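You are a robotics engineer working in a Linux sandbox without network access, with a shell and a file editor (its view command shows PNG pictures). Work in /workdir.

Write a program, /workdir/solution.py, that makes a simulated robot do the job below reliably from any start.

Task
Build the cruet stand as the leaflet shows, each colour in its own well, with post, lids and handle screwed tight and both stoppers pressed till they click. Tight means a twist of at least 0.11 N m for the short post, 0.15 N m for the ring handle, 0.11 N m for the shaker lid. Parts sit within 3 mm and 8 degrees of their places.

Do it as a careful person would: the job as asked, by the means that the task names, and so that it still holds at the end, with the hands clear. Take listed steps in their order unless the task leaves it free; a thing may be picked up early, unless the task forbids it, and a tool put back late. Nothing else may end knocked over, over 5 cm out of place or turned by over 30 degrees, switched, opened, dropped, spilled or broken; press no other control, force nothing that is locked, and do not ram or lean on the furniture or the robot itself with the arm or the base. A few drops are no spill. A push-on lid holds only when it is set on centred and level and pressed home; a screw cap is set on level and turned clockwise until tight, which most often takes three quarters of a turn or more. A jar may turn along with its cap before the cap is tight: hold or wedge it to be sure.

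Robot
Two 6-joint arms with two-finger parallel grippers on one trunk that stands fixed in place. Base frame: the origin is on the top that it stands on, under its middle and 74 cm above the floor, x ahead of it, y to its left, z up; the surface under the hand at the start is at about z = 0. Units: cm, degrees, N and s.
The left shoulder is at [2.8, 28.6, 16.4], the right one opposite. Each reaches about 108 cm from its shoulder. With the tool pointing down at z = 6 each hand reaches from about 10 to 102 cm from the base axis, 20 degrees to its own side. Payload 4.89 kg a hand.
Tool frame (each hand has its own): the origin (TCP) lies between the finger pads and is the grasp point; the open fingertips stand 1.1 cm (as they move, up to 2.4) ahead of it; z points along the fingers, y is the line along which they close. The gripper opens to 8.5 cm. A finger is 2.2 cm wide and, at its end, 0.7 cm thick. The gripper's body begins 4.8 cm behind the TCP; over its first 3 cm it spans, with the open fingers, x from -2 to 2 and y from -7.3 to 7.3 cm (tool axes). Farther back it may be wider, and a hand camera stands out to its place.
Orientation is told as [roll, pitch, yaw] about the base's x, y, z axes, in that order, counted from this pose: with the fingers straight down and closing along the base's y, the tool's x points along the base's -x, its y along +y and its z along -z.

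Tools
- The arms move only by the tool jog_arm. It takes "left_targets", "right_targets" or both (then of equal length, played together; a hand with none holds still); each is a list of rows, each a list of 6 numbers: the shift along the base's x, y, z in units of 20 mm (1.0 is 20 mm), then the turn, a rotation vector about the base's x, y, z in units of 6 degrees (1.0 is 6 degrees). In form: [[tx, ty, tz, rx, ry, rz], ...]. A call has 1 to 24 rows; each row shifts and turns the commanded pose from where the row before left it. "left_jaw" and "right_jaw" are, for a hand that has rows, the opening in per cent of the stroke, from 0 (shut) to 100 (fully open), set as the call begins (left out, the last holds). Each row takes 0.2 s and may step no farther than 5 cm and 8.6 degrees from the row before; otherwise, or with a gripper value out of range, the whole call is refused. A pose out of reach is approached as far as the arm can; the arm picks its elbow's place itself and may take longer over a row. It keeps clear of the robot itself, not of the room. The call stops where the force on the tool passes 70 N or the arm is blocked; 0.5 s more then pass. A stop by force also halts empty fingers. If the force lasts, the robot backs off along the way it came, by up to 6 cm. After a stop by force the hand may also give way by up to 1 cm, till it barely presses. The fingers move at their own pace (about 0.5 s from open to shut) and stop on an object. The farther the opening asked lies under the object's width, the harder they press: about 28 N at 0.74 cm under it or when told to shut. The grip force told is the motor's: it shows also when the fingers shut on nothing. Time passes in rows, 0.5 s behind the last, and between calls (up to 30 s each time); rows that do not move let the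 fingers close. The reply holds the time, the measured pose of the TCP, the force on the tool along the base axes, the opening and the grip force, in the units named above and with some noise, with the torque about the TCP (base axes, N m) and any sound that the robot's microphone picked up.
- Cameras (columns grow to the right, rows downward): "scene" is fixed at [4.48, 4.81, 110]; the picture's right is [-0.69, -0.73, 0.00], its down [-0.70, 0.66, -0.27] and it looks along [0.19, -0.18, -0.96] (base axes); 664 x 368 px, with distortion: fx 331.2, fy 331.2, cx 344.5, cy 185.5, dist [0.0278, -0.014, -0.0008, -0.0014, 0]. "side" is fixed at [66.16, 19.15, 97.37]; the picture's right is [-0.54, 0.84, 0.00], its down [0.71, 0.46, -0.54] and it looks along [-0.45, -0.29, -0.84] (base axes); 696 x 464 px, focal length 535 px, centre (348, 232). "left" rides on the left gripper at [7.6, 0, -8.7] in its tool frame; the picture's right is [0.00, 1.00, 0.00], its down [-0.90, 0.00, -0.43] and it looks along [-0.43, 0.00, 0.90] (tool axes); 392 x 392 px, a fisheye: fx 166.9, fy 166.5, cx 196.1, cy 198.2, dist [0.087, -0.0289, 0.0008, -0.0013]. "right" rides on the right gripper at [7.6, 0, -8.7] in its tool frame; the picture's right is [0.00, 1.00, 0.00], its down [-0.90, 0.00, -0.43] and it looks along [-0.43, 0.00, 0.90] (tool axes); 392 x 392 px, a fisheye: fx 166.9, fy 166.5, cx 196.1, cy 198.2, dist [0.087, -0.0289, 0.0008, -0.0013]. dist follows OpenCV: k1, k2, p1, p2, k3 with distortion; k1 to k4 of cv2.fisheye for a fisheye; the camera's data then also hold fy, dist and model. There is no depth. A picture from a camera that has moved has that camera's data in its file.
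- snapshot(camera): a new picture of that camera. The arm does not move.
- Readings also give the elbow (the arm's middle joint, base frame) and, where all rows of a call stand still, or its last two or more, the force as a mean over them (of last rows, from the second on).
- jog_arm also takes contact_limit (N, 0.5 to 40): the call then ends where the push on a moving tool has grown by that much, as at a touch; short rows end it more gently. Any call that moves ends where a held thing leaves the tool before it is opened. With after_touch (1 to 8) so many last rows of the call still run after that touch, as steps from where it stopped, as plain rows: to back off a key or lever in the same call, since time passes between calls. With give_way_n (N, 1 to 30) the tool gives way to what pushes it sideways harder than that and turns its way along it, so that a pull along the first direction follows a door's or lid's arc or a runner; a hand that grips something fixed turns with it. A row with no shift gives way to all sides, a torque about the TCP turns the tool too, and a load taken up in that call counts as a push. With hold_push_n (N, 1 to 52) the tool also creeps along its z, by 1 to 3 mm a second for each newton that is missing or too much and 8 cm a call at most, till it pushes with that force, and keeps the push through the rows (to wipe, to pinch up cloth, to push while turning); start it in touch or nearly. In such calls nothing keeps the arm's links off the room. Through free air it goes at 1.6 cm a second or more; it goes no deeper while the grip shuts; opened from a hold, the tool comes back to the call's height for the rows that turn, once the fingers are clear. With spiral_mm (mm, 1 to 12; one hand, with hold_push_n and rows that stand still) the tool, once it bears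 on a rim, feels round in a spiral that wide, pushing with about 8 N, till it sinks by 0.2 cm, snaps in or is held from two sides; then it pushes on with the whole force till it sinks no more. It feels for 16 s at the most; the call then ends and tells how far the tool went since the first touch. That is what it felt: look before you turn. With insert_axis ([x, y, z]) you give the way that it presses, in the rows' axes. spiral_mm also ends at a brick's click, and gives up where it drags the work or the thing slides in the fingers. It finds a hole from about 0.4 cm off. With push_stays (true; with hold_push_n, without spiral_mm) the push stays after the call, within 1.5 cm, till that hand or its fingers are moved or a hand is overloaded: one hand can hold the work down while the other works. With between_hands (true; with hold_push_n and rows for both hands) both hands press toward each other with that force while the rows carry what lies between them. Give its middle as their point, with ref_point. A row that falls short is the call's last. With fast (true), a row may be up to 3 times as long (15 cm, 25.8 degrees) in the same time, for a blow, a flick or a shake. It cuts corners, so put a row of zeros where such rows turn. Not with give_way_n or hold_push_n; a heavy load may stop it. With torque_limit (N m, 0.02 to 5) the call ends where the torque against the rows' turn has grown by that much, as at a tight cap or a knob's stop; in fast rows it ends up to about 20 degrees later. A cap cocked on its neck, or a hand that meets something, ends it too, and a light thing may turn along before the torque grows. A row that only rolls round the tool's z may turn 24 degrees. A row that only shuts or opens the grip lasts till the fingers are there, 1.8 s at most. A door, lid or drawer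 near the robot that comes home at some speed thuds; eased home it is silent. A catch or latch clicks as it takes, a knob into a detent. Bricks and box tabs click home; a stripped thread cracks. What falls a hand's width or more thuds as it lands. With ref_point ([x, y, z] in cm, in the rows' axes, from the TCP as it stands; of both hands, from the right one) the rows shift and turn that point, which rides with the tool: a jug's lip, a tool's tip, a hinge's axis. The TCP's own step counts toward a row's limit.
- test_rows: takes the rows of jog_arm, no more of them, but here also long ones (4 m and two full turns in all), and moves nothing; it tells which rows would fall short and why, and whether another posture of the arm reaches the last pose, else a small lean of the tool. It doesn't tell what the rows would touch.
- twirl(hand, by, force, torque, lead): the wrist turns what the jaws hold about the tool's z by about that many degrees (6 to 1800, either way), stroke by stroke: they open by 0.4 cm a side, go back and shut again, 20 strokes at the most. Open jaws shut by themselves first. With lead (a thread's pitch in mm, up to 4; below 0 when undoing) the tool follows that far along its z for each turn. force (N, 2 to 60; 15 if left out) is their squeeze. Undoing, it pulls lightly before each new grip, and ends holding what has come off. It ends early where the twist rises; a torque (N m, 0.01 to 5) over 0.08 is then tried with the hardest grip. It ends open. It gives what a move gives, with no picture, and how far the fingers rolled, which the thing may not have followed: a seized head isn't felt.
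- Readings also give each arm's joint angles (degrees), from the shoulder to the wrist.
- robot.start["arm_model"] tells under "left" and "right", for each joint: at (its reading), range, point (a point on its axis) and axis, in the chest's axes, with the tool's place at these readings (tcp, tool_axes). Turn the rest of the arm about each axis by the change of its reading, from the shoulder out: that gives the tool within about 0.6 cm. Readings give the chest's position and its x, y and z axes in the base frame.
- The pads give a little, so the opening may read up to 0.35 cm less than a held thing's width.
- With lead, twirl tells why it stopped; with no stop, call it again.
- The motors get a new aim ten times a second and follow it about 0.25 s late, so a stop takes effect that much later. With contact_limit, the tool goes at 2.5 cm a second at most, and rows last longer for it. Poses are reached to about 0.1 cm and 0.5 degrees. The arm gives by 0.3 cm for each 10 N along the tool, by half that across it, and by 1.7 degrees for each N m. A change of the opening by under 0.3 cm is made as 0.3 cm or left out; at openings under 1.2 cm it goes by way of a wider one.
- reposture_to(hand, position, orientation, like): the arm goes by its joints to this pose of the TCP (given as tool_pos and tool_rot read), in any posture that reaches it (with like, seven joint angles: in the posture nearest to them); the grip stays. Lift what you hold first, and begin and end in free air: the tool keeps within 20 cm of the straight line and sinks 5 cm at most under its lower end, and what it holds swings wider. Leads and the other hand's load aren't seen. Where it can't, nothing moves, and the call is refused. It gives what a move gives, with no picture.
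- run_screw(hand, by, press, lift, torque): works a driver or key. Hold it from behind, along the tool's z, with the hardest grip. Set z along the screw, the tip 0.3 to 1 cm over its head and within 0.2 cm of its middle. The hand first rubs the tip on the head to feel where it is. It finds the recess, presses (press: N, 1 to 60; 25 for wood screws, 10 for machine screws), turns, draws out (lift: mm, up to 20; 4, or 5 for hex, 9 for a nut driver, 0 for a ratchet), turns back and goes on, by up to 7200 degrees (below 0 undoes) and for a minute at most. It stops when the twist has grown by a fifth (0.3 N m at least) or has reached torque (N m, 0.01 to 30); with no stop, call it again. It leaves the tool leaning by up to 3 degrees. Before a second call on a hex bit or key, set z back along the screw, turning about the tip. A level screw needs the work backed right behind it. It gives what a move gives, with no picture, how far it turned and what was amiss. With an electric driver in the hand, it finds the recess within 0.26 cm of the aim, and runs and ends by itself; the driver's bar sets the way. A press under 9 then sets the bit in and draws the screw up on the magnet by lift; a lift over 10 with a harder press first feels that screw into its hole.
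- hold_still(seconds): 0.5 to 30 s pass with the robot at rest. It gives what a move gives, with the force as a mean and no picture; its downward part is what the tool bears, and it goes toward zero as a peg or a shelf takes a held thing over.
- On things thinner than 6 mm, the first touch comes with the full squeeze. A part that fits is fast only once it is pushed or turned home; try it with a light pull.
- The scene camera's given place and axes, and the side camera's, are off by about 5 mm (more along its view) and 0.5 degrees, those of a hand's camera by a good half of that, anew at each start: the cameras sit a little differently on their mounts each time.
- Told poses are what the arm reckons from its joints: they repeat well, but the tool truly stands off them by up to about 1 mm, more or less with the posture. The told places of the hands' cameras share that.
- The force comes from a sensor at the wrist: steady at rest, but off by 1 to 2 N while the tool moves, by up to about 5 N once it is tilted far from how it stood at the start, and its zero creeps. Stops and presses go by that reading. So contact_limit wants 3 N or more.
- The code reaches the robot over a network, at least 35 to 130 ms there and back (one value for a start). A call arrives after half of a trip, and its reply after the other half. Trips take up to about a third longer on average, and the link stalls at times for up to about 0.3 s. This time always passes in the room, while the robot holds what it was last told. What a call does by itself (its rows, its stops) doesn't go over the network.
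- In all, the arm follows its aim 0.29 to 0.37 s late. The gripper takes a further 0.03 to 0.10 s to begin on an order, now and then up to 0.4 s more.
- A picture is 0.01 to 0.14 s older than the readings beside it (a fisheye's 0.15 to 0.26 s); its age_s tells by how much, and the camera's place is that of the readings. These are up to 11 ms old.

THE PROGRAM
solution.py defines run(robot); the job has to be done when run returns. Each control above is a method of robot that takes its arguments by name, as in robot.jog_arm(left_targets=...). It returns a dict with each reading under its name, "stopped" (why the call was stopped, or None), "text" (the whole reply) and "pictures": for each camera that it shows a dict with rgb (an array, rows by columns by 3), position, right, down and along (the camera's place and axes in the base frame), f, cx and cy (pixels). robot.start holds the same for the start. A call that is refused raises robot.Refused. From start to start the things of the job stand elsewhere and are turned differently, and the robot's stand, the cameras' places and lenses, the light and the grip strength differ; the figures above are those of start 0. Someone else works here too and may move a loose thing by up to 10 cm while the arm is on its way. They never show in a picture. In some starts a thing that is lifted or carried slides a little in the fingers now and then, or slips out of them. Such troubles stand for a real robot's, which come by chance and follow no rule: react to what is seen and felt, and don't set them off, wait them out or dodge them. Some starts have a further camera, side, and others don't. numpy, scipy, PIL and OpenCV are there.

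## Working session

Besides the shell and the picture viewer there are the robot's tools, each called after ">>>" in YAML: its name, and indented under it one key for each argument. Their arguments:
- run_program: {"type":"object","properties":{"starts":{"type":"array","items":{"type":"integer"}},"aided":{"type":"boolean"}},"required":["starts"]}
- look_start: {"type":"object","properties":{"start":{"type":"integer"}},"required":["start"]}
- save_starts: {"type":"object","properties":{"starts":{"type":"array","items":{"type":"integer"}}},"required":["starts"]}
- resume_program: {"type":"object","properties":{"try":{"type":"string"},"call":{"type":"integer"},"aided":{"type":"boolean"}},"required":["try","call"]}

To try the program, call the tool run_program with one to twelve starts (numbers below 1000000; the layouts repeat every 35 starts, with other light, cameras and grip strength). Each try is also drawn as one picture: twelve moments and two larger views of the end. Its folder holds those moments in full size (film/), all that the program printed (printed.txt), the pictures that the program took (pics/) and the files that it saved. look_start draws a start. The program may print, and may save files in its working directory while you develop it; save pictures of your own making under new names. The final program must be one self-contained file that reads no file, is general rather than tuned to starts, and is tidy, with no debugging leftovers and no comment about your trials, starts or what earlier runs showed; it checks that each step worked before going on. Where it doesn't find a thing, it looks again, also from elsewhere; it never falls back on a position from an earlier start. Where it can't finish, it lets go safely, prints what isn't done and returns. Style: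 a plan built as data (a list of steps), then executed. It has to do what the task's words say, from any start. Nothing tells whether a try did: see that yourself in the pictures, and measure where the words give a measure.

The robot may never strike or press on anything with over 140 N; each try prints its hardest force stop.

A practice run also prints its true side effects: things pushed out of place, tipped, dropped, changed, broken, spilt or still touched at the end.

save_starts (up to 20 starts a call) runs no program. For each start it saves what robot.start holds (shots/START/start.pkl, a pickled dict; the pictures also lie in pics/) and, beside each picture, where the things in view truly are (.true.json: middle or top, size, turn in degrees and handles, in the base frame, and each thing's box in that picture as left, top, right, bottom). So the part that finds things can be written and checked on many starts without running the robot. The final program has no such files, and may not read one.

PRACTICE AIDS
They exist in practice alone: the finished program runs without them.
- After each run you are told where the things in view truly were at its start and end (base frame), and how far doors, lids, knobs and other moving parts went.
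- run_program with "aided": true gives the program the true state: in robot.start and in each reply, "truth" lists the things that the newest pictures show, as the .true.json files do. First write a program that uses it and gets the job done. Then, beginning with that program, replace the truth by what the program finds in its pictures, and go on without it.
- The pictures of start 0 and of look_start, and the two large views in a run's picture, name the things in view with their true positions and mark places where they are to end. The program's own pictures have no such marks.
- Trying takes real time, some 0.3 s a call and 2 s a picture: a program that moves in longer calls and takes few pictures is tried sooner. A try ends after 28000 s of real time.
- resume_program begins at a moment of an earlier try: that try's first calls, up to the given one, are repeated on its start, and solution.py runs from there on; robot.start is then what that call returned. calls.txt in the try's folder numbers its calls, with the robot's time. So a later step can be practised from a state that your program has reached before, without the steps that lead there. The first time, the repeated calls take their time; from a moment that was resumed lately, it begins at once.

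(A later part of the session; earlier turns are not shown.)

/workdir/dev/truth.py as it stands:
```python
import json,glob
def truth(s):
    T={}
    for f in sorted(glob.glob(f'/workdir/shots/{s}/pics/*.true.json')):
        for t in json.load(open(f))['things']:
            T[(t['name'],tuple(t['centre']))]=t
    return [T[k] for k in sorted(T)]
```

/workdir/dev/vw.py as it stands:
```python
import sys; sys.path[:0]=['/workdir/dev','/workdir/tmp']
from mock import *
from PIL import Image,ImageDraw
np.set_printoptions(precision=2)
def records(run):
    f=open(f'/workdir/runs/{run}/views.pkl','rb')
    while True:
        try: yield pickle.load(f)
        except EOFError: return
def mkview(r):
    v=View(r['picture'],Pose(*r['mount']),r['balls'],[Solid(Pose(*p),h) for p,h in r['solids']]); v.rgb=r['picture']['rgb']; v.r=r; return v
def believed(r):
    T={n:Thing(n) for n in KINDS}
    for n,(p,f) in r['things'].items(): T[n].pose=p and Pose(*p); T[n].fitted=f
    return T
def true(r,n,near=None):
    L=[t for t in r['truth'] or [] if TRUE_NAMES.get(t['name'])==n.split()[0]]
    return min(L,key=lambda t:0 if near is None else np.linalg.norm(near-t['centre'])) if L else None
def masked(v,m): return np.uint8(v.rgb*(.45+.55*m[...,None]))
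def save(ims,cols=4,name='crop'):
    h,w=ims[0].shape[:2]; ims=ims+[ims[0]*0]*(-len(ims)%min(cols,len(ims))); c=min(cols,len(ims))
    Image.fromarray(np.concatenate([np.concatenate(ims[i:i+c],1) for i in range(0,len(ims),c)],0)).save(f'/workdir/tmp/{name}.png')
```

View /workdir/tmp/crop.png

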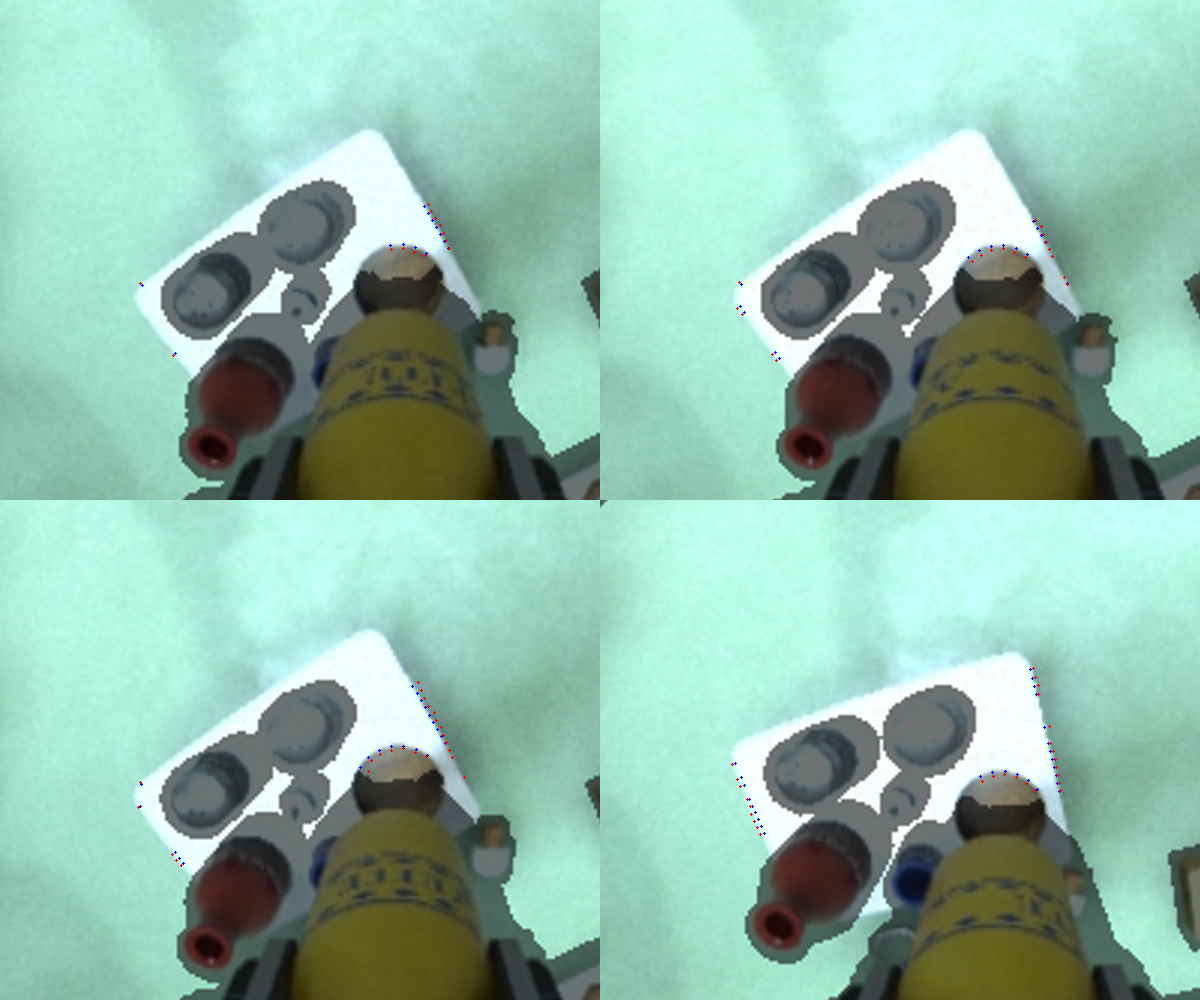

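```bash
cd /workdir; awk '/STEP 8/,0' runs/046_start8/trace.txt | cut -c1-170 | grep -v "snap " | awk 'NR>10' | grep -v "rest<shoot" | head -110
```

```text
531 788 descend<reach<take_from_above r [36.36, 26.22, 2.61] [-0.2, 0.3, 105.1] w4.56 F[0.1, 0.4, 0.6] T[-0.04, 0.0, 0.01] 
532 790 grip<take_from_above<fetch r [36.36, 26.22, 2.62] [-0.3, 0.3, 105.1] w3.29 F[0.0, 0.5, 0.6] T[-0.06, -0.01, 0.02] 
533 792 grip<take_from_above<fetch r [36.36, 26.22, 2.62] [-0.3, 0.3, 105.1] w4.28 F[0.1, 0.2, 0.6] T[-0.02, 0.0, 0.01] 
534 793 roll<take_from_above<fetch r [36.38, 26.21, 2.65] [-0.5, -0.3, 14.8] w4.28 F[0.1, 0.1, 0.1] T[-0.01, 0.01, 0.01] 
535 794 grip<close_on<take_from_above r [36.37, 26.22, 2.63] [-0.5, -0.3, 14.8] w3.29 F[-0.1, 0.4, -0.1] T[-0.04, -0.03, 0.0] 
536 796 rise<carry<bring r [36.39, 26.21, 17.16] [-0.5, -0.3, 14.8] w3.29 F[0.2, 0.1, 0.0] T[-0.01, 0.01, -0.01] 
538 STOP stopped in row 7 (right hand): the held thing left the tool; the commanded pose is now the measured one [] q[0.0, -25.0, 0.0, 85.1, 60.1, 90.0, -0.2] [49.7, 22.1
538 798 follow<travel<carry r [36.57, 14.75, 18.45] [0.0, -0.3, 60.6] w0.0 F[0.0, 0.2, 0.0] T[-0.02, -0.01, 0.0] ['heard: thud', 'stopped in row 7 (right hand): the held 
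539 799 rise<recover l [32.03, 28.63, 50.12] [0.1, 0.0, -0.1] w8.52 F[-0.4, 0.3, -0.2] T[-0.06, -0.04, -0.03] 
540 800 rise<recover r [36.56, 14.78, 18.87] [-0.1, -0.3, 60.5] w0.0 F[-0.2, -0.2, -0.4] T[0.04, -0.05, -0.01] 
542 805 follow<travel<park r [35.0, -45.92, 50.29] [0.0, -0.2, -35.3] w0.0 F[0.6, 0.5, -0.2] T[-0.05, 0.07, 0.0] 
544 808 follow<travel<look_from l [44.23, 21.68, 25.82] [-0.1, 25.1, -15.2] w8.52 F[-3.1, -0.2, 0.2] T[0.03, -0.4, -0.1] 
548 812 follow<travel<look_from l [30.37, 13.21, 25.87] [-0.3, 24.9, -30.2] w8.52 F[-1.8, -0.2, 0.1] T[0.04, -0.24, -0.12] 
552 815 follow<travel<look_from l [43.89, 5.39, 25.81] [-0.3, 24.9, -30.3] w8.52 F[-2.9, -0.3, 0.2] T[0.04, -0.37, -0.14] 
556 826 follow<travel<look_from l [34.2, 16.24, 17.36] [-0.3, 24.9, -30.2] w8.52 F[-2.4, -0.5, 0.0] T[0.05, -0.31, -0.15] 
#   match foot q0.63 s0.14 [1.18 0.34]
# check True lid 2 err[ 0.17  0.02 -0.05] tilt180 dyaw132
560 830 follow<travel<reach l [32.01, 17.23, 15.76] [-0.2, 25.1, -60.3] w4.51 F[-2.3, -0.8, 0.2] T[0.08, -0.31, -0.19] 
#   match foot q0.79 s0.01 [-2.19  0.  ]
#   match foot q0.79 s0.01 [0.84 0.34]
# check True lid 2 err[ 0.09  0.02 -0.05] tilt180 dyaw132
563 836 descend<reach<take l [31.81, 17.26, 5.11] [-0.2, 25.1, -60.3] w4.51 F[-2.7, -1.1, 0.7] T[0.1, -0.37, -0.22] 
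# check True lid 2 err[ 0.17 -0.05 -0.05] tilt180 dyaw132
566 838 descend<reach<take l [31.84, 17.16, 4.92] [0.3, 25.1, -59.5] w4.51 F[-3.1, -0.9, 0.3] T[0.09, -0.43, -0.24] 
567 840 descend<reach<take l [31.97, 17.16, 2.92] [-0.2, 24.7, -60.2] w4.51 F[-2.8, -0.9, 0.0] T[0.11, -0.36, -0.23] 
568 841 grip<close_on<take l [31.98, 17.14, 2.95] [-0.1, 24.7, -60.2] w3.29 F[-2.7, -1.1, -0.2] T[0.15, -0.35, -0.22] 
569 843 rise<carry<put_down l [31.93, 17.17, 17.33] [-0.2, 24.7, -60.2] w3.29 F[-3.4, -0.7, -1.0] T[0.13, -0.41, -0.25] 
571 846 follow<travel<carry l [22.62, -0.38, 17.29] [-0.1, 25.1, -30.2] w3.29 F[-2.4, -0.4, 0.0] T[0.06, -0.32, -0.15] 
# inhand lid 2 err[ 0.13 -0.13  0.06] tilt179 dyaw133
574 853 descend<put_down<move_aside l [22.6, -0.37, 4.86] [-0.1, 25.1, -30.2] w3.29 F[-2.7, -0.2, 0.1] T[0.03, -0.38, -0.12] 
575 856 touch<put_down<move_aside l [22.57, -0.38, 2.95] [-0.1, 25.0, -30.2] w3.29 F[-1.9, -1.0, 0.6] T[0.12, -0.3, -0.16] ['TOUCH']
576 857 grip<put_down<move_aside l [22.57, -0.38, 2.94] [-0.1, 25.0, -30.2] w4.56 F[-1.9, -1.0, 0.5] T[0.13, -0.28, -0.15] 
577 858 put_down<move_aside<fetch l [23.47, -0.91, 5.2] [-0.1, 25.0, -30.2] w4.56 F[-2.6, -0.7, -0.2] T[0.1, -0.33, -0.16] 
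578 860 rise<put_down<move_aside l [23.53, -0.87, 15.83] [-0.1, 24.9, -30.2] w4.56 F[-2.8, -0.3, -0.5] T[0.07, -0.36, -0.16] 
# check True lid 2 err[ 0.1  -0.1  -0.05] tilt180 dyaw133
582 866 follow<travel<reach l [22.01, -0.06, 15.59] [0.1, -0.1, -89.9] w4.56 F[-0.5, -0.2, 0.1] T[0.02, -0.07, -0.01] 
# check True lid 2 err[ 0.03 -0.17 -0.05] tilt180 dyaw133
585 872 descend<reach<take_from_above l [21.87, -0.12, 4.98] [0.0, -0.1, -89.9] w4.56 F[-0.8, -0.4, 0.4] T[0.02, -0.11, -0.01] 
#   match vinegar q1.00 s0.00 [-1.   -1.24]
#   match lid 2 q-1.00 s0.57 [ 2.1  -1.72]
#   match lid 2 q-1.00 s0.96 [ 0.9 -0.3]
588 874 grip<recover l [21.87, -0.12, 5.0] [0.1, -0.1, -89.9] w5.35 F[-0.8, -0.1, 0.5] T[-0.02, -0.11, -0.01] 
589 876 rise<recover l [21.87, -0.09, 18.55] [0.1, -0.1, -89.9] w5.35 F[-0.3, -0.8, 0.1] T[0.09, -0.04, -0.02] 
590 877 rise<recover r [35.02, -45.91, 50.28] [0.0, -0.2, -35.2] w0.0 F[0.5, 0.4, -0.1] T[-0.03, 0.05, 0.01] 
592 882 follow<travel<park l [35.02, 45.87, 50.3] [0.1, 0.1, 35.0] w5.35 F[-0.9, -0.3, -0.5] T[0.03, -0.13, -0.01] 
594 886 follow<travel<look_from r [43.77, 9.33, 25.88] [-0.1, 24.7, 44.6] w0.0 F[1.2, -0.8, 0.0] T[0.12, 0.16, -0.08] 
598 890 follow<travel<look_from r [30.27, 1.52, 25.85] [-0.1, 24.7, 44.6] w0.0 F[1.5, -0.5, 0.2] T[0.09, 0.21, -0.1] 
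602 893 follow<travel<look_from r [44.31, -6.96, 25.86] [-0.1, 24.8, 30.0] w0.0 F[1.0, -1.1, -0.1] T[0.13, 0.15, -0.09] 
# rim 3 [0.   0.11 0.  ] dyaw 0.3 close 93/98 play 0.02
606 899 follow<travel<park r [35.02, -45.88, 50.29] [-0.1, -0.2, -35.3] w0.0 F[0.0, 0.2, 0.2] T[-0.01, -0.02, 0.0] 
608 902 follow<travel<look_from l [27.64, 54.74, 29.93] [0.1, 25.0, 59.9] w5.35 F[-0.2, 0.3, 0.7] T[-0.02, -0.03, 0.02] 
612 906 follow<travel<look_from l [53.16, 38.79, 29.86] [0.2, 25.2, 15.1] w5.35 F[-1.9, -0.2, 0.9] T[0.04, -0.29, -0.01] 
616 910 follow<travel<look_from l [47.14, 9.09, 29.92] [-0.1, 25.2, -15.1] w5.35 F[-2.0, -0.4, 0.2] T[0.05, -0.27, -0.1] 
620 914 follow<travel<look_from l [24.82, 8.34, 29.87] [0.0, 25.1, -30.1] w5.35 F[-2.7, -0.2, 0.3] T[0.02, -0.39, -0.14] 
624 918 follow<travel<look_from l [8.83, 18.37, 29.83] [0.0, 25.1, -30.1] w5.35 F[-2.2, -1.1, 0.2] T[0.15, -0.31, -0.17] 
628 922 follow<travel<park l [35.04, 45.9, 50.29] [-0.1, 0.1, 35.0] w5.35 F[-0.8, -1.1, -0.2] T[0.13, -0.13, -0.04] 
630 925 follow<travel<look_from r [27.64, -54.77, 29.86] [-0.3, 25.0, -60.4] w0.0 F[-0.5, 0.4, -0.3] T[-0.04, -0.04, -0.02] 
634 929 follow<travel<look_from r [53.15, -38.8, 29.88] [-0.5, 25.0, -15.5] w0.0 F[-0.1, -0.6, 0.0] T[0.09, 0.01, -0.05] 
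638 933 follow<travel<look_from r [47.11, -9.13, 29.89] [0.0, 25.2, 14.7] w0.0 F[0.5, -0.9, -0.4] T[0.13, 0.1, -0.07] 
642 937 follow<travel<look_from r [24.8, -8.38, 29.8] [0.1, 24.9, 29.7] w0.0 F[1.1, -0.9, -0.5] T[0.12, 0.19, -0.08] 
646 941 follow<travel<look_from r [8.86, -18.38, 29.85] [0.1, 24.9, 29.7] w0.0 F[1.1, -0.8, 0.3] T[0.13, 0.14, -0.08] 
650 951 follow<travel<reach r [20.34, 4.94, 15.63] [-0.2, 0.0, 14.8] w4.51 F[0.3, 0.0, 0.2] T[0.02, 0.01, 0.01] 
#   match handle q0.64 s0.01 [-0.37 -0.37]
# check True lid 2 err[ 0.12 -0.1  -0.05] tilt180 dyaw104
653 957 descend<reach<take_from_above r [20.49, 5.04, 4.99] [-0.2, 0.0, 14.8] w4.51 F[0.2, -0.2, 0.2] T[0.05, 0.0, 0.02] 
# check True lid 2 err[ 0.28 -0.02 -0.05] tilt180 dyaw104
656 959 descend<reach<take_from_above r [20.58, 5.09, 4.78] [-0.2, 0.0, 14.8] w4.51 F[0.3, 0.3, 0.2] T[-0.03, 0.01, 0.01] 
657 961 descend<reach<take_from_above r [20.6, 5.11, 2.66] [0.3, 0.1, 15.3] w4.51 F[0.0, 0.1, 0.4] T[0.0, -0.01, 0.01] 
658 962 grip<take_from_above<fetch r [20.6, 5.12, 2.66] [0.3, 0.1, 15.3] w3.29 F[0.0, 0.1, 0.4] T[0.01, -0.02, 0.01] 
659 963 grip<take_from_above<fetch r [20.6, 5.12, 2.66] [0.3, 0.1, 15.3] w4.24 F[0.1, 0.2, 0.5] T[-0.01, -0.01, 0.01] 
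660 965 roll<take_from_above<fetch r [20.62, 5.12, 2.65] [0.2, -0.5, 105.3] w4.24 F[0.3, -0.2, 0.3] T[0.05, 0.03, 0.01] 
661 966 grip<close_on<take_from_above r [20.62, 5.11, 2.7] [0.3, -0.5, 105.2] w3.29 F[0.5, -0.5, 2.1] T[0.06, 0.09, 0.0] 
662 968 rise<carry<bring r [20.54, 5.05, 17.12] [0.3, -0.5, 105.2] w3.04 F[-0.4, 0.3, -0.4] T[-0.02, -0.07, 0.0] 
664 970 follow<travel<carry r [33.12, 2.19, 17.07] [0.3, -0.3, 110.1] w3.04 F[0.0, -0.2, -0.4] T[0.03, -0.01, 0.0] 
# inhand lid 2 err[-0.2   0.   -4.33] tilt166 dyaw108
# rim 1 [-0.03  0.05  0.  ] dyaw 0.1 close 102/111 play 0.02
#   match handle q0.96 s0.20 [ 1.22 -2.02]
# stand foot err[-0.01 -0.1   0.  ] tilt0 dyaw0 plate err[-0.01 -0.1  -0.  ] tilt0 dyaw0
667 973 descend<gauge<feel_in r [33.69, 2.45, 17.04] [0.3, -0.3, 110.1] w3.04 F[-0.1, -0.3, -0.1] T[0.06, -0.05, 0.01] 
668 975 descend<gauge<feel_in r [33.66, 2.48, 12.3] [0.3, -0.3, 110.6] w3.04 F[-0.1, -0.3, 0.4] T[0.07, -0.02, 0.02] 
669 976 settle<probe<gauge r [33.71, 2.36, 11.97] [-0.2, -0.4, 110.1] w3.04 F[0.1, -0.2, -0.1] T[0.04, 0.0, 0.01] 
670 979 touch<probe<gauge r [33.73, 2.38, 10.25] [-0.2, -0.4, 110.1] w3.04 F[-0.1, 0.0, 1.5] T[-0.02, 0.01, 0.02] ['TOUCH']
671 980 screw<screw_lid r [33.73, 2.38, 10.24] [-0.2, -0.4, 110.1] w3.04 F[-0.1, -0.2, 3.0] T[-0.01, 0.03, 0.01] 
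672 983 roll<screw_lid r [33.71, 2.4, 10.23] [0.4, 0.2, -9.8] w3.04 F[-0.5, -0.3, 7.0] T[0.09, 0.1, 0.04] 
673 984 screw<screw_lid r [33.71, 2.43, 10.25] [0.3, 0.2, -9.9] w3.04 F[-0.3, -0.2, 3.4] T[0.08, 0.1, 0.01] 
674 985 grip<screw<screw_lid r [33.7, 2.42, 10.14] [-0.1, -0.1, -9.9] w4.32 F[0.2, -0.2, 0.3] T[0.04, 0.01, 0.02] 
675 987 roll<screw<screw_lid r [33.7, 2.32, 10.1] [-0.2, -0.4, 110.3] w4.32 F[0.3, -0.2, -0.1] T[0.05, 0.03, 0.02] 
676 988 screw<screw_lid r [33.69, 2.32, 10.09] [-0.2, -0.4, 110.3] w4.32 F[0.0, -0.3, -0.1] T[0.06, -0.01, 0.01] 
677 989 grip<screw<screw_lid r [33.69, 2.32, 10.11] [-0.2, -0.4, 110.3] w2.48 F[0.2, -0.1, 0.4] T[0.04, 0.01, 0.0] 
678 990 screw<screw_lid r [33.69, 2.33, 10.11] [-0.2, -0.4, 110.3] w2.48 F[-0.2, -0.7, 2.5] T[0.07, 0.0, 0.0] 
679 993 roll<screw_lid r [33.66, 2.39, 10.11] [0.3, -0.3, 40.4] w2.48 F[-0.8, 0.3, 0.8] T[0.0, 0.01, 0.0] ['stopped in row 7 (right hand): the torque grew by the amount a
680 994 grip<screw_lid r [33.69, 2.38, 10.1] [-0.2, -0.1, 40.4] w4.28 F[0.6, -0.1, 0.1] T[0.03, 0.07, 0.01] 
681 997 screw_lid r [33.65, 2.38, 12.91] [-0.2, -0.4, 110.2] w4.28 F[0.0, -0.1, -0.4] T[0.03, -0.03, 0.0] 
682 998 press_on<screw_lid r [33.65, 2.39, 12.59] [-0.2, -0.3, 110.1] w4.28 F[0.2, 0.4, 0.1] T[-0.03, 0.01, 0.01] 
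683 1000 grip<press_on<screw_lid r [33.65, 2.39, 12.6] [-0.2, -0.3, 110.1] w0.0 F[0.3, 0.5, 0.2] T[-0.05, 0.03, 0.01] 
684 1002 touch<press_on<screw_lid r [33.67, 2.39, 10.79] [-0.1, -0.3, 110.1] w0.0 F[0.1, 0.1, 0.5] T[0.0, 0.0, 0.03] 
685 1003 rise<recover l [35.04, 45.89, 50.29] [0.0, 0.1, 35.0] w5.35 F[-0.9, -0.8, -0.1] T[0.09, -0.14, -0.03] 
686 1004 rise<recover r [33.63, 2.38, 18.9] [-0.2, -0.3, 110.1] w0.0 F[0.2, -0.2, -0.2] T[0.03, 0.0, -0.01] 
688 1008 follow<travel<regrip r [33.74, 2.42, 15.66] [-0.1, 0.0, 94.9] w4.44 F[0.0, -0.3, -0.4] T[0.04, -0.01, 0.01] 
# rim 1 [0.03 0.01 0.  ] dyaw 0.6 close 105/110 play 0.02
#   match handle q1.00 s0.58 [-0.5   0.19]
# stand foot err[ 0.02 -0.09  0.  ] tilt0 dyaw1 plate err[ 0.02 -0.09 -0.  ] tilt0 dyaw-0
691 1012 descend<regrip<set_on r [33.74, 2.42, 10.29] [0.0, 0.1, 95.4] w4.44 F[-0.1, -0.1, -0.1] T[0.03, -0.03, 0.02] 
692 1013 grip<regrip<set_on r [33.71, 2.5, 10.86] [0.0, -0.1, 95.4] w0.0 F[-3.5, -0.2, 13.2] T[-0.05, 0.09, 0.02] 
693 1014 screw<screw_lid r [33.73, 2.5, 10.85] [0.0, -0.1, 95.5] w0.0 F[-4.1, -0.8, 16.4] T[-0.02, 0.11, 0.03] 
694 1017 roll<screw_lid r [33.84, 2.34, 10.74] [-0.4, -0.2, -24.1] w0.0 F[0.3, -4.7, 15.6] T[-0.14, 0.08, 0.06] 
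695 1018 screw<screw_lid r [33.81, 2.34, 10.75] [-0.3, -0.2, -24.1] w0.0 F[0.5, -4.1, 12.2] T[-0.1, 0.06, 0.05] 
696 1019 grip<screw<screw_lid r [33.81, 2.33, 10.73] [-0.3, -0.1, -24.1] w4.32 F[-0.2, 0.0, -0.1] T[0.01, -0.04, 0.01] 
697 1021 roll<screw<screw_lid r [33.69, 2.39, 10.16] [-0.1, 0.0, 95.9] w4.32 F[0.5, -0.3, 0.2] T[0.06, 0.05, 0.01] 
698 1022 screw<screw_lid r [33.7, 2.39, 10.16] [-0.2, 0.0, 95.7] w4.32 F[0.5, -0.1, 0.2] T[0.04, 0.05, 0.02] 
```

View /workdir/runs/046_start8/film.png

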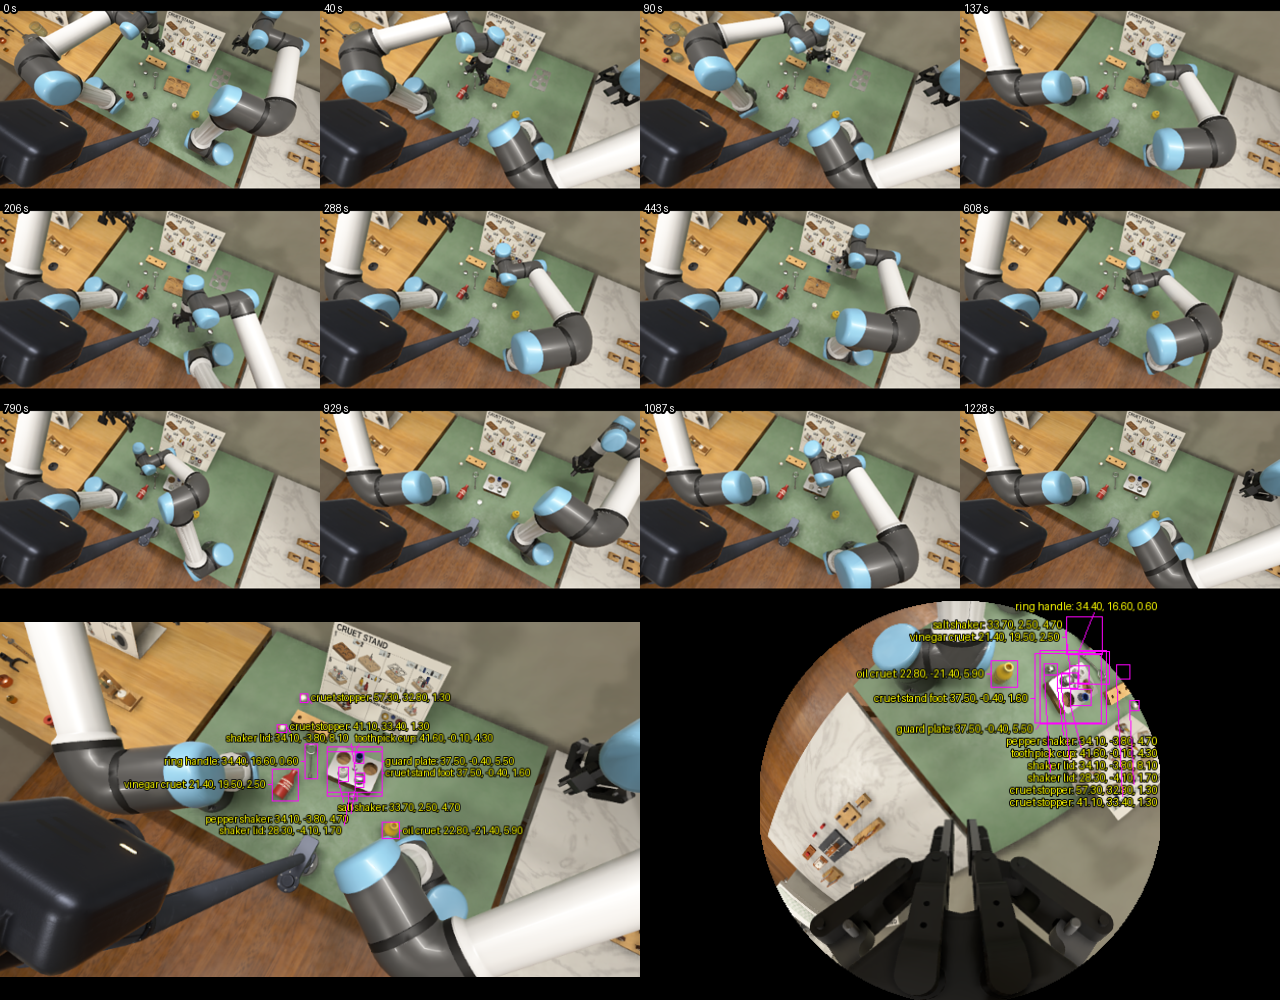

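```bash
cd /workdir; cat > tmp/e2.py <<'E'
import sys; sys.path.insert(0,'dev')
from vw import *
run=sys.argv[1]; ns=list(map(int,sys.argv[2:])); ims=[]
for r in records(run):
    if r['n'] in ns:
        im=Image.fromarray(r['picture']['rgb']); ImageDraw.Draw(im).text((2,2),str(r['n']),fill='red'); ims.append(np.array(im))
        print(r['n'],[(t['name'],t['centre'],t['tilt']) for t in r['truth'] if 'lid' in t['name'] or 'vine' in t['name']])
save(ims,3)
E
grep -E "^(5[2-9]|6[0-6]). snap" runs/046_start8/trace.txt | tr '\n' ';'; python3 tmp/e2.py 046_start8 530 546 562 584 587 655 666
```

```text
526 snap right g;529 snap right g;546 snap left g;550 snap left g;554 snap left g;558 snap left g;562 snap left g;565 snap left g;573 snap left g;580 snap left g;584 snap left g;587 snap left g;596 snap right g;600 snap right g;604 snap right g;610 snap left g;614 snap left g;618 snap left g;622 snap left g;626 snap left g;632 snap right g;636 snap right g;640 snap right g;644 snap right g;648 snap right g;652 snap right g;655 snap right g;666 snap right g;546 [('vinegar cruet', [21.4, 19.5, 2.5], 90), ('shaker lid', [33.7, -4.0, 8.1], 0), ('shaker lid', [31.4, 17.8, 0.9], 180)]
562 [('vinegar cruet', [21.4, 19.5, 2.5], 90), ('shaker lid', [33.7, -4.0, 8.1], 0), ('shaker lid', [31.4, 17.8, 0.9], 180)]
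584 [('vinegar cruet', [21.4, 19.5, 2.5], 90), ('shaker lid', [33.7, -4.0, 8.1], 0), ('shaker lid', [21.9, 0.1, 0.9], 180)]
587 [('vinegar cruet', [21.4, 19.5, 2.5], 90), ('shaker lid', [33.7, -4.0, 8.1], 0), ('shaker lid', [20.3, 5.1, 0.9], 180)]
655 [('vinegar cruet', [21.4, 19.5, 2.5], 90), ('shaker lid', [33.7, -4.0, 8.1], 0), ('shaker lid', [20.3, 5.1, 0.9], 180)]
666 [('vinegar cruet', [21.4, 19.5, 2.5], 90), ('shaker lid', [33.7, -4.0, 8.1], 0), ('shaker lid', [33.3, 2.2, 19.6], 166)]
```

View /workdir/tmp/crop.png

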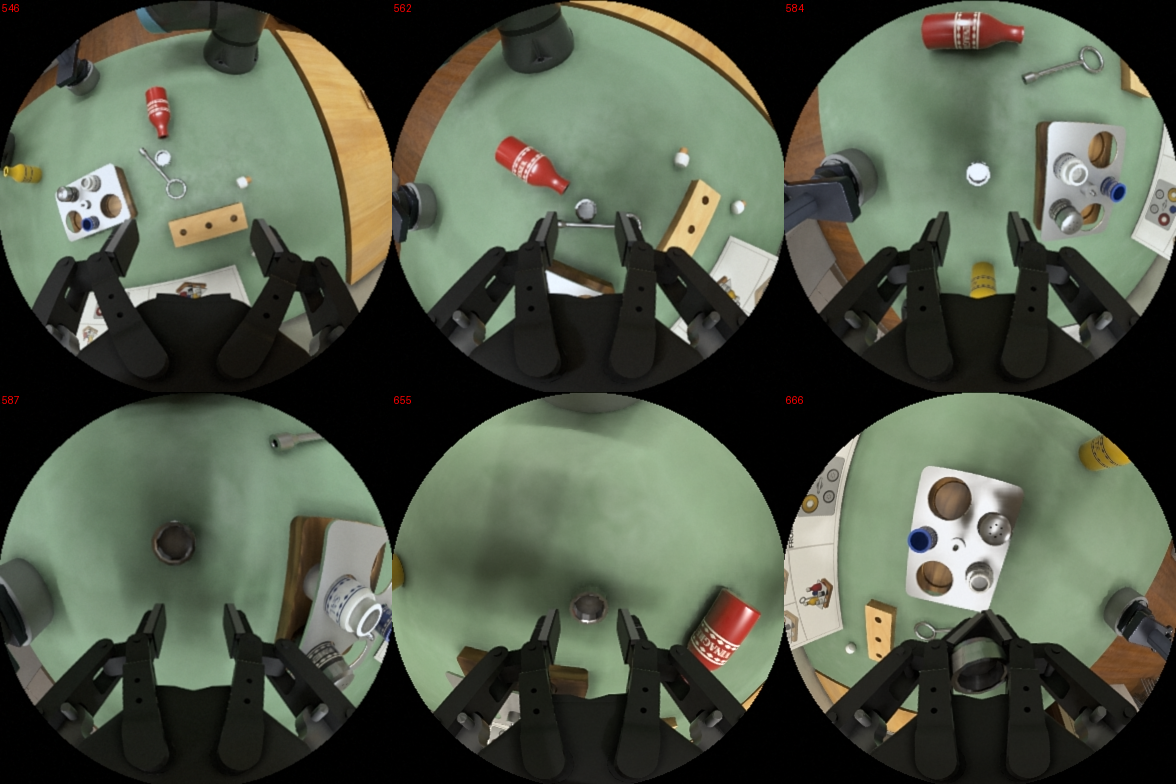

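View /workdir/runs/046_start16/film.png

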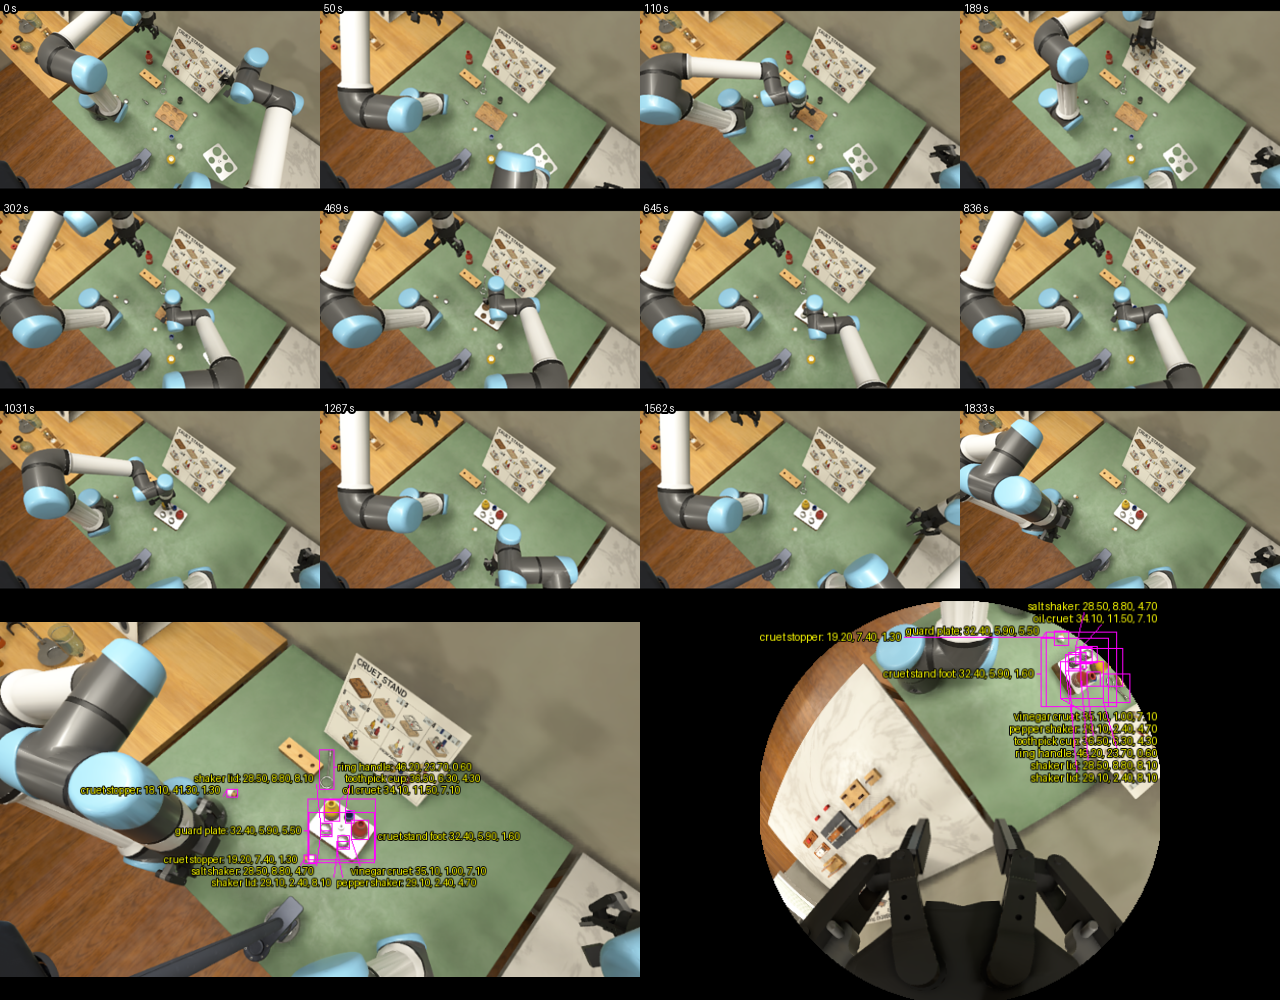

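```bash
cd /workdir; awk '/STEP 11/,0' runs/046_start16/trace.txt | cut -c1-330 | grep -v "snap " | grep -v "rest<shoot" | head -40; echo; awk '/STEP 11/,0' runs/046_start16/trace.txt | grep TEST | sed 's/[0-9.-]\+/N/g' | cut -c1-260 | sort | uniq -c | sort -rn | head; cat tmp/st.py; cat dev/mock.py
```

```text
# STEP 11 press a stopper into the vinegar cruet
695 1047 follow<travel<park l [31.92, 28.62, 50.36] [0.1, -0.3, 0.0] w5.97 F[0.0, 0.4, -0.2] T[-0.06, 0.02, 0.01] 
696 TEST 'right hand would fall short: row 21, 22, 23 (row 21: the arm would meet the other arm; short by 3.4 cm and 5.0 degrees; another posture of the arm reaches the last pose)'
697 TEST 'right hand would fall short: row 20, 21, 22, 23 (row 20: the arm would meet the other arm; short by 2.3 cm and 1.0 degrees; another posture of the arm reaches the last pose)'
698 TEST 'right hand would fall short: row 21, 22, 23 (row 21: the arm would meet the other arm; short by 3.4 cm and 5.0 degrees; another posture of the arm reaches the last pose)'
700 1060 follow<travel<look_from r [31.51, 31.13, 21.21] [-9.1, 29.1, -35.0] w0.0 F[0.0, 1.3, 1.2] T[-0.17, -0.09, 0.09] 
701 1062 follow<travel<look_from r [21.21, 40.41, 18.41] [-0.5, 25.3, -15.3] w0.0 F[0.2, 1.1, 1.1] T[-0.14, -0.05, 0.06] 
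# check True stopper 1 err[ 0.04 -0.07 -0.05] tilt90 dyaw-91
705 1067 follow<travel<park l [2.21, 13.05, 50.35] [0.4, -0.3, -69.9] w5.97 F[0.3, 0.7, -0.5] T[-0.1, 0.03, 0.03] 
707 1069 follow<travel<look_from r [21.29, 40.47, 18.41] [-0.5, 25.3, -15.3] w0.0 F[0.1, 1.1, 1.1] T[-0.16, -0.08, 0.07] 
# check True stopper 1 err[ 0.04 -0.07 -0.05] tilt90 dyaw-91
711 1072 follow<travel<look_from r [21.29, 40.47, 18.41] [-0.5, 25.3, -15.3] w0.0 F[0.1, 1.4, 1.3] T[-0.19, -0.09, 0.08] 
# check True stopper 1 err[ 0.04 -0.07 -0.05] tilt90 dyaw-91
715 1079 follow<travel<reach r [18.6, 39.88, 17.08] [-0.1, -25.0, 105.5] w3.21 F[-0.2, 0.9, 1.2] T[-0.18, -0.02, 0.0] 
716 1080 follow<travel<reach r [18.6, 39.89, 17.09] [-0.1, -25.0, 105.5] w3.21 F[-0.3, 0.8, 1.2] T[-0.17, -0.04, -0.01] 
# check True stopper 1 err[-0.04 -0.07 -0.05] tilt90 dyaw-91
719 STOP None ["right hand out of reach, approached as far as the arm can: row 11 (row 11: the arm would meet the robot's body; short by 0.4 cm and 0.0 degrees)"] q[70.5, -25.1, 0.0, 85.1, 60.2, 90.4, 0.6] [67.6, 43.3, 0.0, 77.0, 140.6, 75.0, -35.2]
719 1085 descend<reach<take r [18.51, 39.87, 9.01] [-0.1, -25.0, 105.5] w3.21 F[-0.8, 0.8, 1.2] T[-0.16, -0.1, -0.05] 
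720 1086 rise<recover l [2.22, 13.05, 50.36] [0.4, -0.3, -69.9] w5.97 F[0.7, 0.7, -0.5] T[-0.09, 0.1, 0.03] 
721 1088 grip<recover r [18.51, 39.86, 9.0] [-0.1, -25.0, 105.5] w4.0 F[-0.9, 0.6, 1.2] T[-0.15, -0.1, -0.05] 
722 1089 rise<recover r [18.52, 39.87, 19.94] [-0.1, -25.0, 105.5] w4.0 F[-0.1, 0.8, 0.4] T[-0.12, 0.01, -0.01] 
724 1096 follow<travel<park r [46.44, -38.75, 48.49] [2.4, -4.2, -10.0] w4.0 F[0.4, 0.4, -0.5] T[-0.05, 0.07, 0.01] 
725 1098 follow<travel<park r [34.98, -45.89, 50.32] [0.0, -0.2, -35.1] w4.0 F[0.3, 0.7, -0.2] T[-0.1, 0.05, 0.01] 
727 1102 follow<travel<look_from l [21.2, 41.23, 18.41] [0.1, 24.8, 0.0] w5.97 F[0.7, 0.1, 0.3] T[0.03, 0.02, 0.04] 
# check True stopper 1 err[ 0.12 -0.06 -0.05] tilt90 dyaw-88
730 TEST "left hand would fall short: row 23 (row 23: the arm would meet the robot's body; short by 6.0 cm and 0.0 degrees; no clear posture reaches the last pose from here; it does with the tool turned by [-3.0, 10.0, 11.0] degrees about the base axes)"
731 TEST "left hand would fall short: row 23 (row 23: the arm would meet the robot's body; short by 6.0 cm and 0.0 degrees; no clear posture reaches the last pose from here; it does with the tool turned by [-3.0, 10.0, 11.0] degrees about the base axes)"
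732 TEST "left hand would fall short: row 23 (row 23: the arm would meet the robot's body; short by 6.0 cm and 0.0 degrees; no clear posture reaches the last pose from here; it does with the tool turned by [-3.0, 10.0, 11.0] degrees about the base axes)"
733 TEST "left hand would fall short: row 23 (row 23: the arm would meet the robot's body; short by 6.0 cm and 0.0 degrees; no clear posture reaches the last pose from here; it does with the tool turned by [-3.0, 10.0, 11.0] degrees about the base axes)"
734 TEST "left hand would fall short: row 23 (row 23: the arm would meet the robot's body; short by 6.0 cm and 0.0 degrees; no clear posture reaches the last pose from here; it does with the tool turned by [-3.0, 10.0, 11.0] degrees about the base axes)"
735 TEST "left hand would fall short: row 23 (row 23: the arm would meet the robot's body; short by 6.0 cm and 0.0 degrees; no clear posture reaches the last pose from here; it does with the tool turned by [-3.0, 10.0, 11.0] degrees about the base axes)"
737 1106 follow<travel<look_from l [21.34, 41.27, 18.4] [0.1, 24.8, 0.0] w5.97 F[0.2, 0.6, 0.0] T[-0.04, 0.0, 0.07] 
# check True stopper 1 err[ 0.12 -0.06 -0.05] tilt90 dyaw-88
740 TEST "left hand would fall short: row 23 (row 23: the arm would meet the robot's body; short by 6.0 cm and 0.0 degrees; no clear posture reaches the last pose from here; it does with the tool turned by [-3.0, 10.0, 11.0] degrees about the base axes)"
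741 TEST "left hand would fall short: row 23 (row 23: the arm would meet the robot's body; short by 6.0 cm and 0.0 degrees; no clear posture reaches the last pose from here; it does with the tool turned by [-3.0, 10.0, 11.0] degrees about the base axes)"
742 TEST "left hand would fall short: row 23 (row 23: the arm would meet the robot's body; short by 6.0 cm and 0.0 degrees; no clear posture reaches the last pose from here; it does with the tool turned by [-3.0, 10.0, 11.0] degrees about the base axes)"
743 TEST "left hand would fall short: row 23 (row 23: the arm would meet the robot's body; short by 6.0 cm and 0.0 degrees; no clear posture reaches the last pose from here; it does with the tool turned by [-12.0, 4.0, 8.0] degrees about the base axes)"
744 TEST "left hand would fall short: row 23 (row 23: the arm would meet the robot's body; short by 6.0 cm and 0.0 degrees; no clear posture reaches the last pose from here; it does with the tool turned by [-12.0, 4.0, 8.0] degrees about the base axes)"
745 TEST "left hand would fall short: row 23 (row 23: the arm would meet the robot's body; short by 6.0 cm and 0.0 degrees; no clear posture reaches the last pose from here; it does with the tool turned by [-12.0, 4.0, 8.0] degrees about the base axes)"
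747 1110 follow<travel<park r [27.49, -61.82, 50.34] [-0.1, 0.1, -70.0] w4.0 F[0.2, 0.5, -0.1] T[-0.06, 0.04, 0.01] 

    460 N TEST "left hand would fall short: row N (row N: the arm would meet the robot's body; short by N cm and N degrees; no clear posture reaches the last pose from here; it does with the tool turned by [N, N, N] degrees about the base axes)"
     20 N TEST "right hand would fall short: row N (row N: the arm would meet the robot's body; short by N cm and N degrees; no clear posture reaches the last pose from here; it does with the tool turned by [N, N, N] degrees about the base axes)"
     19 N TEST "left hand would fall short: row N, N, N, N, N, N, N, N, N, N, N (row N: the arm would meet the robot's body; short by N cm and N degrees; no clear posture reaches the last pose from here; it does with the tool turned by [N, N, N] degrees about the base
      2 N TEST 'right hand would fall short: row N, N, N (row N: the arm would meet the other arm; short by N cm and N degrees; another posture of the arm reaches the last pose)'
      1 N TEST 'right hand would fall short: row N, N, N, N (row N: the arm would meet the other arm; short by N cm and N degrees; another posture of the arm reaches the last pose)'
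      1 N TEST "right hand would fall short: row N (row N: the arm would meet the robot's body; short by N cm and N degrees; no clear posture reaches the last pose from here)"
      1 N TEST "left hand would fall short: row N, N, N, N, N, N, N, N, N, N (row N: the arm would meet the robot's body; short by N cm and N degrees; no clear posture reaches the last pose from here; it does with the tool turned by [N, N, N] degrees about the base ax
import sys; sys.path.insert(0,'dev')
from mock import *
def load(run,step):
    D=pickle.load(open(f'/workdir/runs/{run}/state{step}.pkl','rb')); k=int(run.split('start')[1])%35; B=Builder(R(k)); c=B.cell
    c.outline,c.wall,c.cruise=D['outline'],D['wall'],D['cruise']
    for n,d in D['things'].items():
        for a,v in d.items(): setattr(B.things[n],a,(v and Pose(*v)) if a=='pose' else v)
    for arm in c.arms: arm.jog(arm.poses(PARKED[0][None]))
    return B
def grips(B,name):
    part=B.things[name]; s=f'{name} {part.pose.p[:2]} {part.pose.R[:,2]}'
    for arm in B.cell.arms:
        G=part.kind.grips(part.upright); best=[arm.rate([stack(part.pose@g.pose)],g.opening,beside=PARKED[0],spare=[part])[0][0] for g in G]
        g=G[int(np.argmax(best))]; s+=f' | {arm.side} w{g.opening:.1f} n{sum(np.array(best)>0)} '+why(arm,stack(part.pose@g.pose),g.opening,beside=PARKED[0],spare=[part])
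    print(s)
if __name__=='__main__':
    B=load(sys.argv[1],int(sys.argv[2])); grips(B,sys.argv[3]); print({n:(t.pose.p,round(t.pose.yaw)) for n,t in B.things.items() if n in sys.argv[3:]})
"""Offline dry run of the planner: mock.py first last [seed] [-v]"""
import sys,pickle,time,os
os.environ['OPENBLAS_NUM_THREADS']='1'
sys.path[:0]=['/workdir/dev']
import glob
open('/workdir/tmp/mocksrc.py','w').write(SRC:='\n'.join(open(f).read() for f in sorted(glob.glob('/workdir/src/*.py'))))
exec(compile(SRC,'/workdir/tmp/mocksrc.py','exec'))
TERMS='slack fingers palm links palmlow wristlow ped wristself other self1 self2 cruise hand'.split()
def why(arm,poses,opening,**k):
    q=poses if isinstance(poses,np.ndarray) else arm.joints(poses); r=arm.room(q,opening,**k)
    if r.min()<-.5 and arm.kin.slack(q).min()<1: return 'slack %.0f'%arm.kin.slack(q).min()
    g=arm.gaps(q,opening,**k).min(1); i=g.argmin(); s=f'{TERMS[i]} {g[i]:.1f}'
    if i in(1,2,3,12):
        p,R_,L=arm.kin.chain(q); b={1:carried(finger_balls(opening),p,R_),3:L}.get(i); b=carried(palm_balls(opening),p,R_) if b is None else b
        d={n:clearance(b,t.solids()).min() for n,t in arm.cell.things.items() if t.pose is not None and not(i==1 and t in k.get('spare',()))}; d['trunk']=clearance(b,TRUNK).min(); d['wall']=clearance(b,arm.cell.solids()[3:4]).min()
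        s+=' '+min(d,key=d.get)
    return s
exec(open('/workdir/dev/aid.py').read().split('def take_truth')[0])
from truth import truth
np.set_printoptions(precision=1,suppress=True,linewidth=170)
V='-v' in sys.argv
LOG=[]
class R:
    Refused=KeyError
    def __init__(s,k): s.start=pickle.load(open(f'/workdir/shots/{k}/start.pkl','rb'))
def jog(s,poses,opening=None,**o):
    if opening is not None: s.width=opening
    if poses:
        s.aim=s.pose=poses[-1]; s.q=s.joints([s.pose])[0]
        assert np.isfinite(s.q).all(),'out of reach'
    if s.load: s.width=s.span
    return False
Arm.jog=jog; Arm.accepted=lambda *a:True
def touch(s,depth,*a,**k):
    if s.load: s.shift(-UP*max(0,depth-1))
    return True
Arm.touch=touch
def close_on(s,arm,part,hold,w):
    arm.load,arm.hold,part.pose=part,hold,None; arm.width=arm.span=w
Handler.close_on=close_on
_grip=Arm.grip
def grip(s,o):
    _grip(s,o)
    if o==0 and s.other.load and s.other.load.kind is HANDLE: s.width=HANDLE.width
Arm.grip=grip
_pd=Handler.put_down
def put_down(s,arm,places):
    p=arm.load; _pd(s,arm,places); LOG.append(f"{p.name}>{arm.side[0]}{'U' if p.upright else 'L'}{'e'*int(abs(arm.span-p.kind.width)>.1)}({p.pose.p[0]:.0f},{p.pose.p[1]:.0f})")
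Handler.put_down=put_down
class FakeView: pass
Eyes.shoot=lambda s,arm,**k:FakeView()
Eyes.check=lambda *a,**k:True
Eyes.measure_stand=Eyes.measure_plate=Eyes.fit_stand=lambda *a,**k:True
def feel_in(s,arm,aim,seat,*a): arm.go(arm.tool_for(Pose(at_height(aim.p,seat.rest),aim.R)))
Builder.feel_in=feel_in
def screw(s,*a): return iter(())
Builder.screw=screw; Builder.screw_tight=lambda *a:1
def press_on(s,arm,top,*a): s.cell.heard='heard: snap'; s.n=0; return top-.45
Builder.press_on=press_on
def twist(s,arm): s.n=getattr(s,'n',0)+1; return 0.2*(getattr(s,'t',0) and 1)
def lid(s,lid,shaker): arm=s.set_on(lid,shaker.name,LID_SEAT); arm.grip(4.3); arm.rise()
for st in PLAN:
    if st.action is Builder.screw_lid: st.action=lid
def setup(cell,k,seed):
    T=truth(k); cnt={}
    for t in T:
        n=TRUE_NAMES.get(t['name'])
        if n in('lid','stopper'): cnt[n]=cnt.get(n,0)+1; n=f'{n} {cnt[n]}'
        if t['tilt']>45 and n in('oil','salt'): t['yaw']+=-90 if k==22 else 90
        if n in cell.things: cell.things[n].pose=true_pose(t)
    ys=[t.pose.p[1] for t in cell.things.values() if t.pose]; w=cell.things['leaflet'].pose.p[0]+21
    y0,y1=min(min(ys)-10,-50),max(max(ys)+10,50)
    cell.outline=np.array([[-10,y0],[w,y0],[w,y1],[-10,y1]],float); cell.wall=w
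    rng=np.random.default_rng(seed*100+k)
    for t in cell.things.values():
        if not seed or t.pose is None or t.kind in(LEAFLET,BLOCK) or rng.random()>.3: continue
        for _ in range(20):
            P=t.pose.shifted(heading(rng.uniform(0,360))*rng.uniform(3,10))
            if t.kind.rolls and rng.random()<.4: P=on_side(at_height(P.p,t.kind.axis_height),rng.uniform(0,360))
            pts=np.concatenate([s.moved(P).skin(0) for s in t.kind.solids])
            if min(s.distance(pts).min() for s in cell.solids([t])+cell.pedestals)>1 and min(s.moved(P).distance(np.array([o.pose.p for o in cell.solids([t])])).min() for s in t.kind.solids)>1 and inside(cell.outline,pts).min()>1: t.pose=P; break
def one(k,seed,stop=99):
    LOG.clear(); B=Builder(R(k)); t0=time.time()
    def survey():
        c=B.cell
        for arm in c.arms: arm.shift(UP*max(1.0,34-arm.pose.p[2]))
        setup(c,k,seed); n=len(B.eyes.views_of_table())
        if n<8: LOG.append(f'views{n}')
        miss=[t.name for t in c.missing]
        if miss: LOG.append(f'missing{miss}')
    B.eyes.survey=survey; B.eyes.search=B.eyes.review=lambda:None
    res='ok'
    import io,contextlib
    out=io.StringIO()
    for i,step in enumerate(PLAN):
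        if i==stop: return B
        if any(B.things[n].pose is None for n in step.parts): continue
        with contextlib.redirect_stdout(out): good=carry_out(B,step)
        if not good: res=f'FAIL {i}'; break
    msgs=list(dict.fromkeys(l.split(': ',1)[-1] for l in out.getvalue().splitlines()))
    extra=[x for x in LOG if not (x.startswith(('post','stopper')) and 'U(' in x and sum(y.split('>')[0]==x.split('>')[0] for y in LOG)==1)]
    if res!='ok' or msgs or V or len(extra)>5: print(k,seed,res,'%ds'%(time.time()-t0),' '.join(extra[:9]),msgs or '',flush=True)
    return B,res
if __name__=='__main__':
    a=[x for x in sys.argv[1:] if x!='-v']
    ks=range(int(a[0]),int(a[1])+1); seed=int(a[2]) if len(a)>2 else 0
    import multiprocessing as mp
    def f(k):
        try: return one(k,seed)[1]
        except Exception as e:
            import traceback; print(k,'CRASH',traceback.format_exc()[-400:]); return 'crash'
    with mp.Pool(2) as p: r=p.map(f,ks,1)
    print('ok',r.count('ok'),'of',len(r))
```

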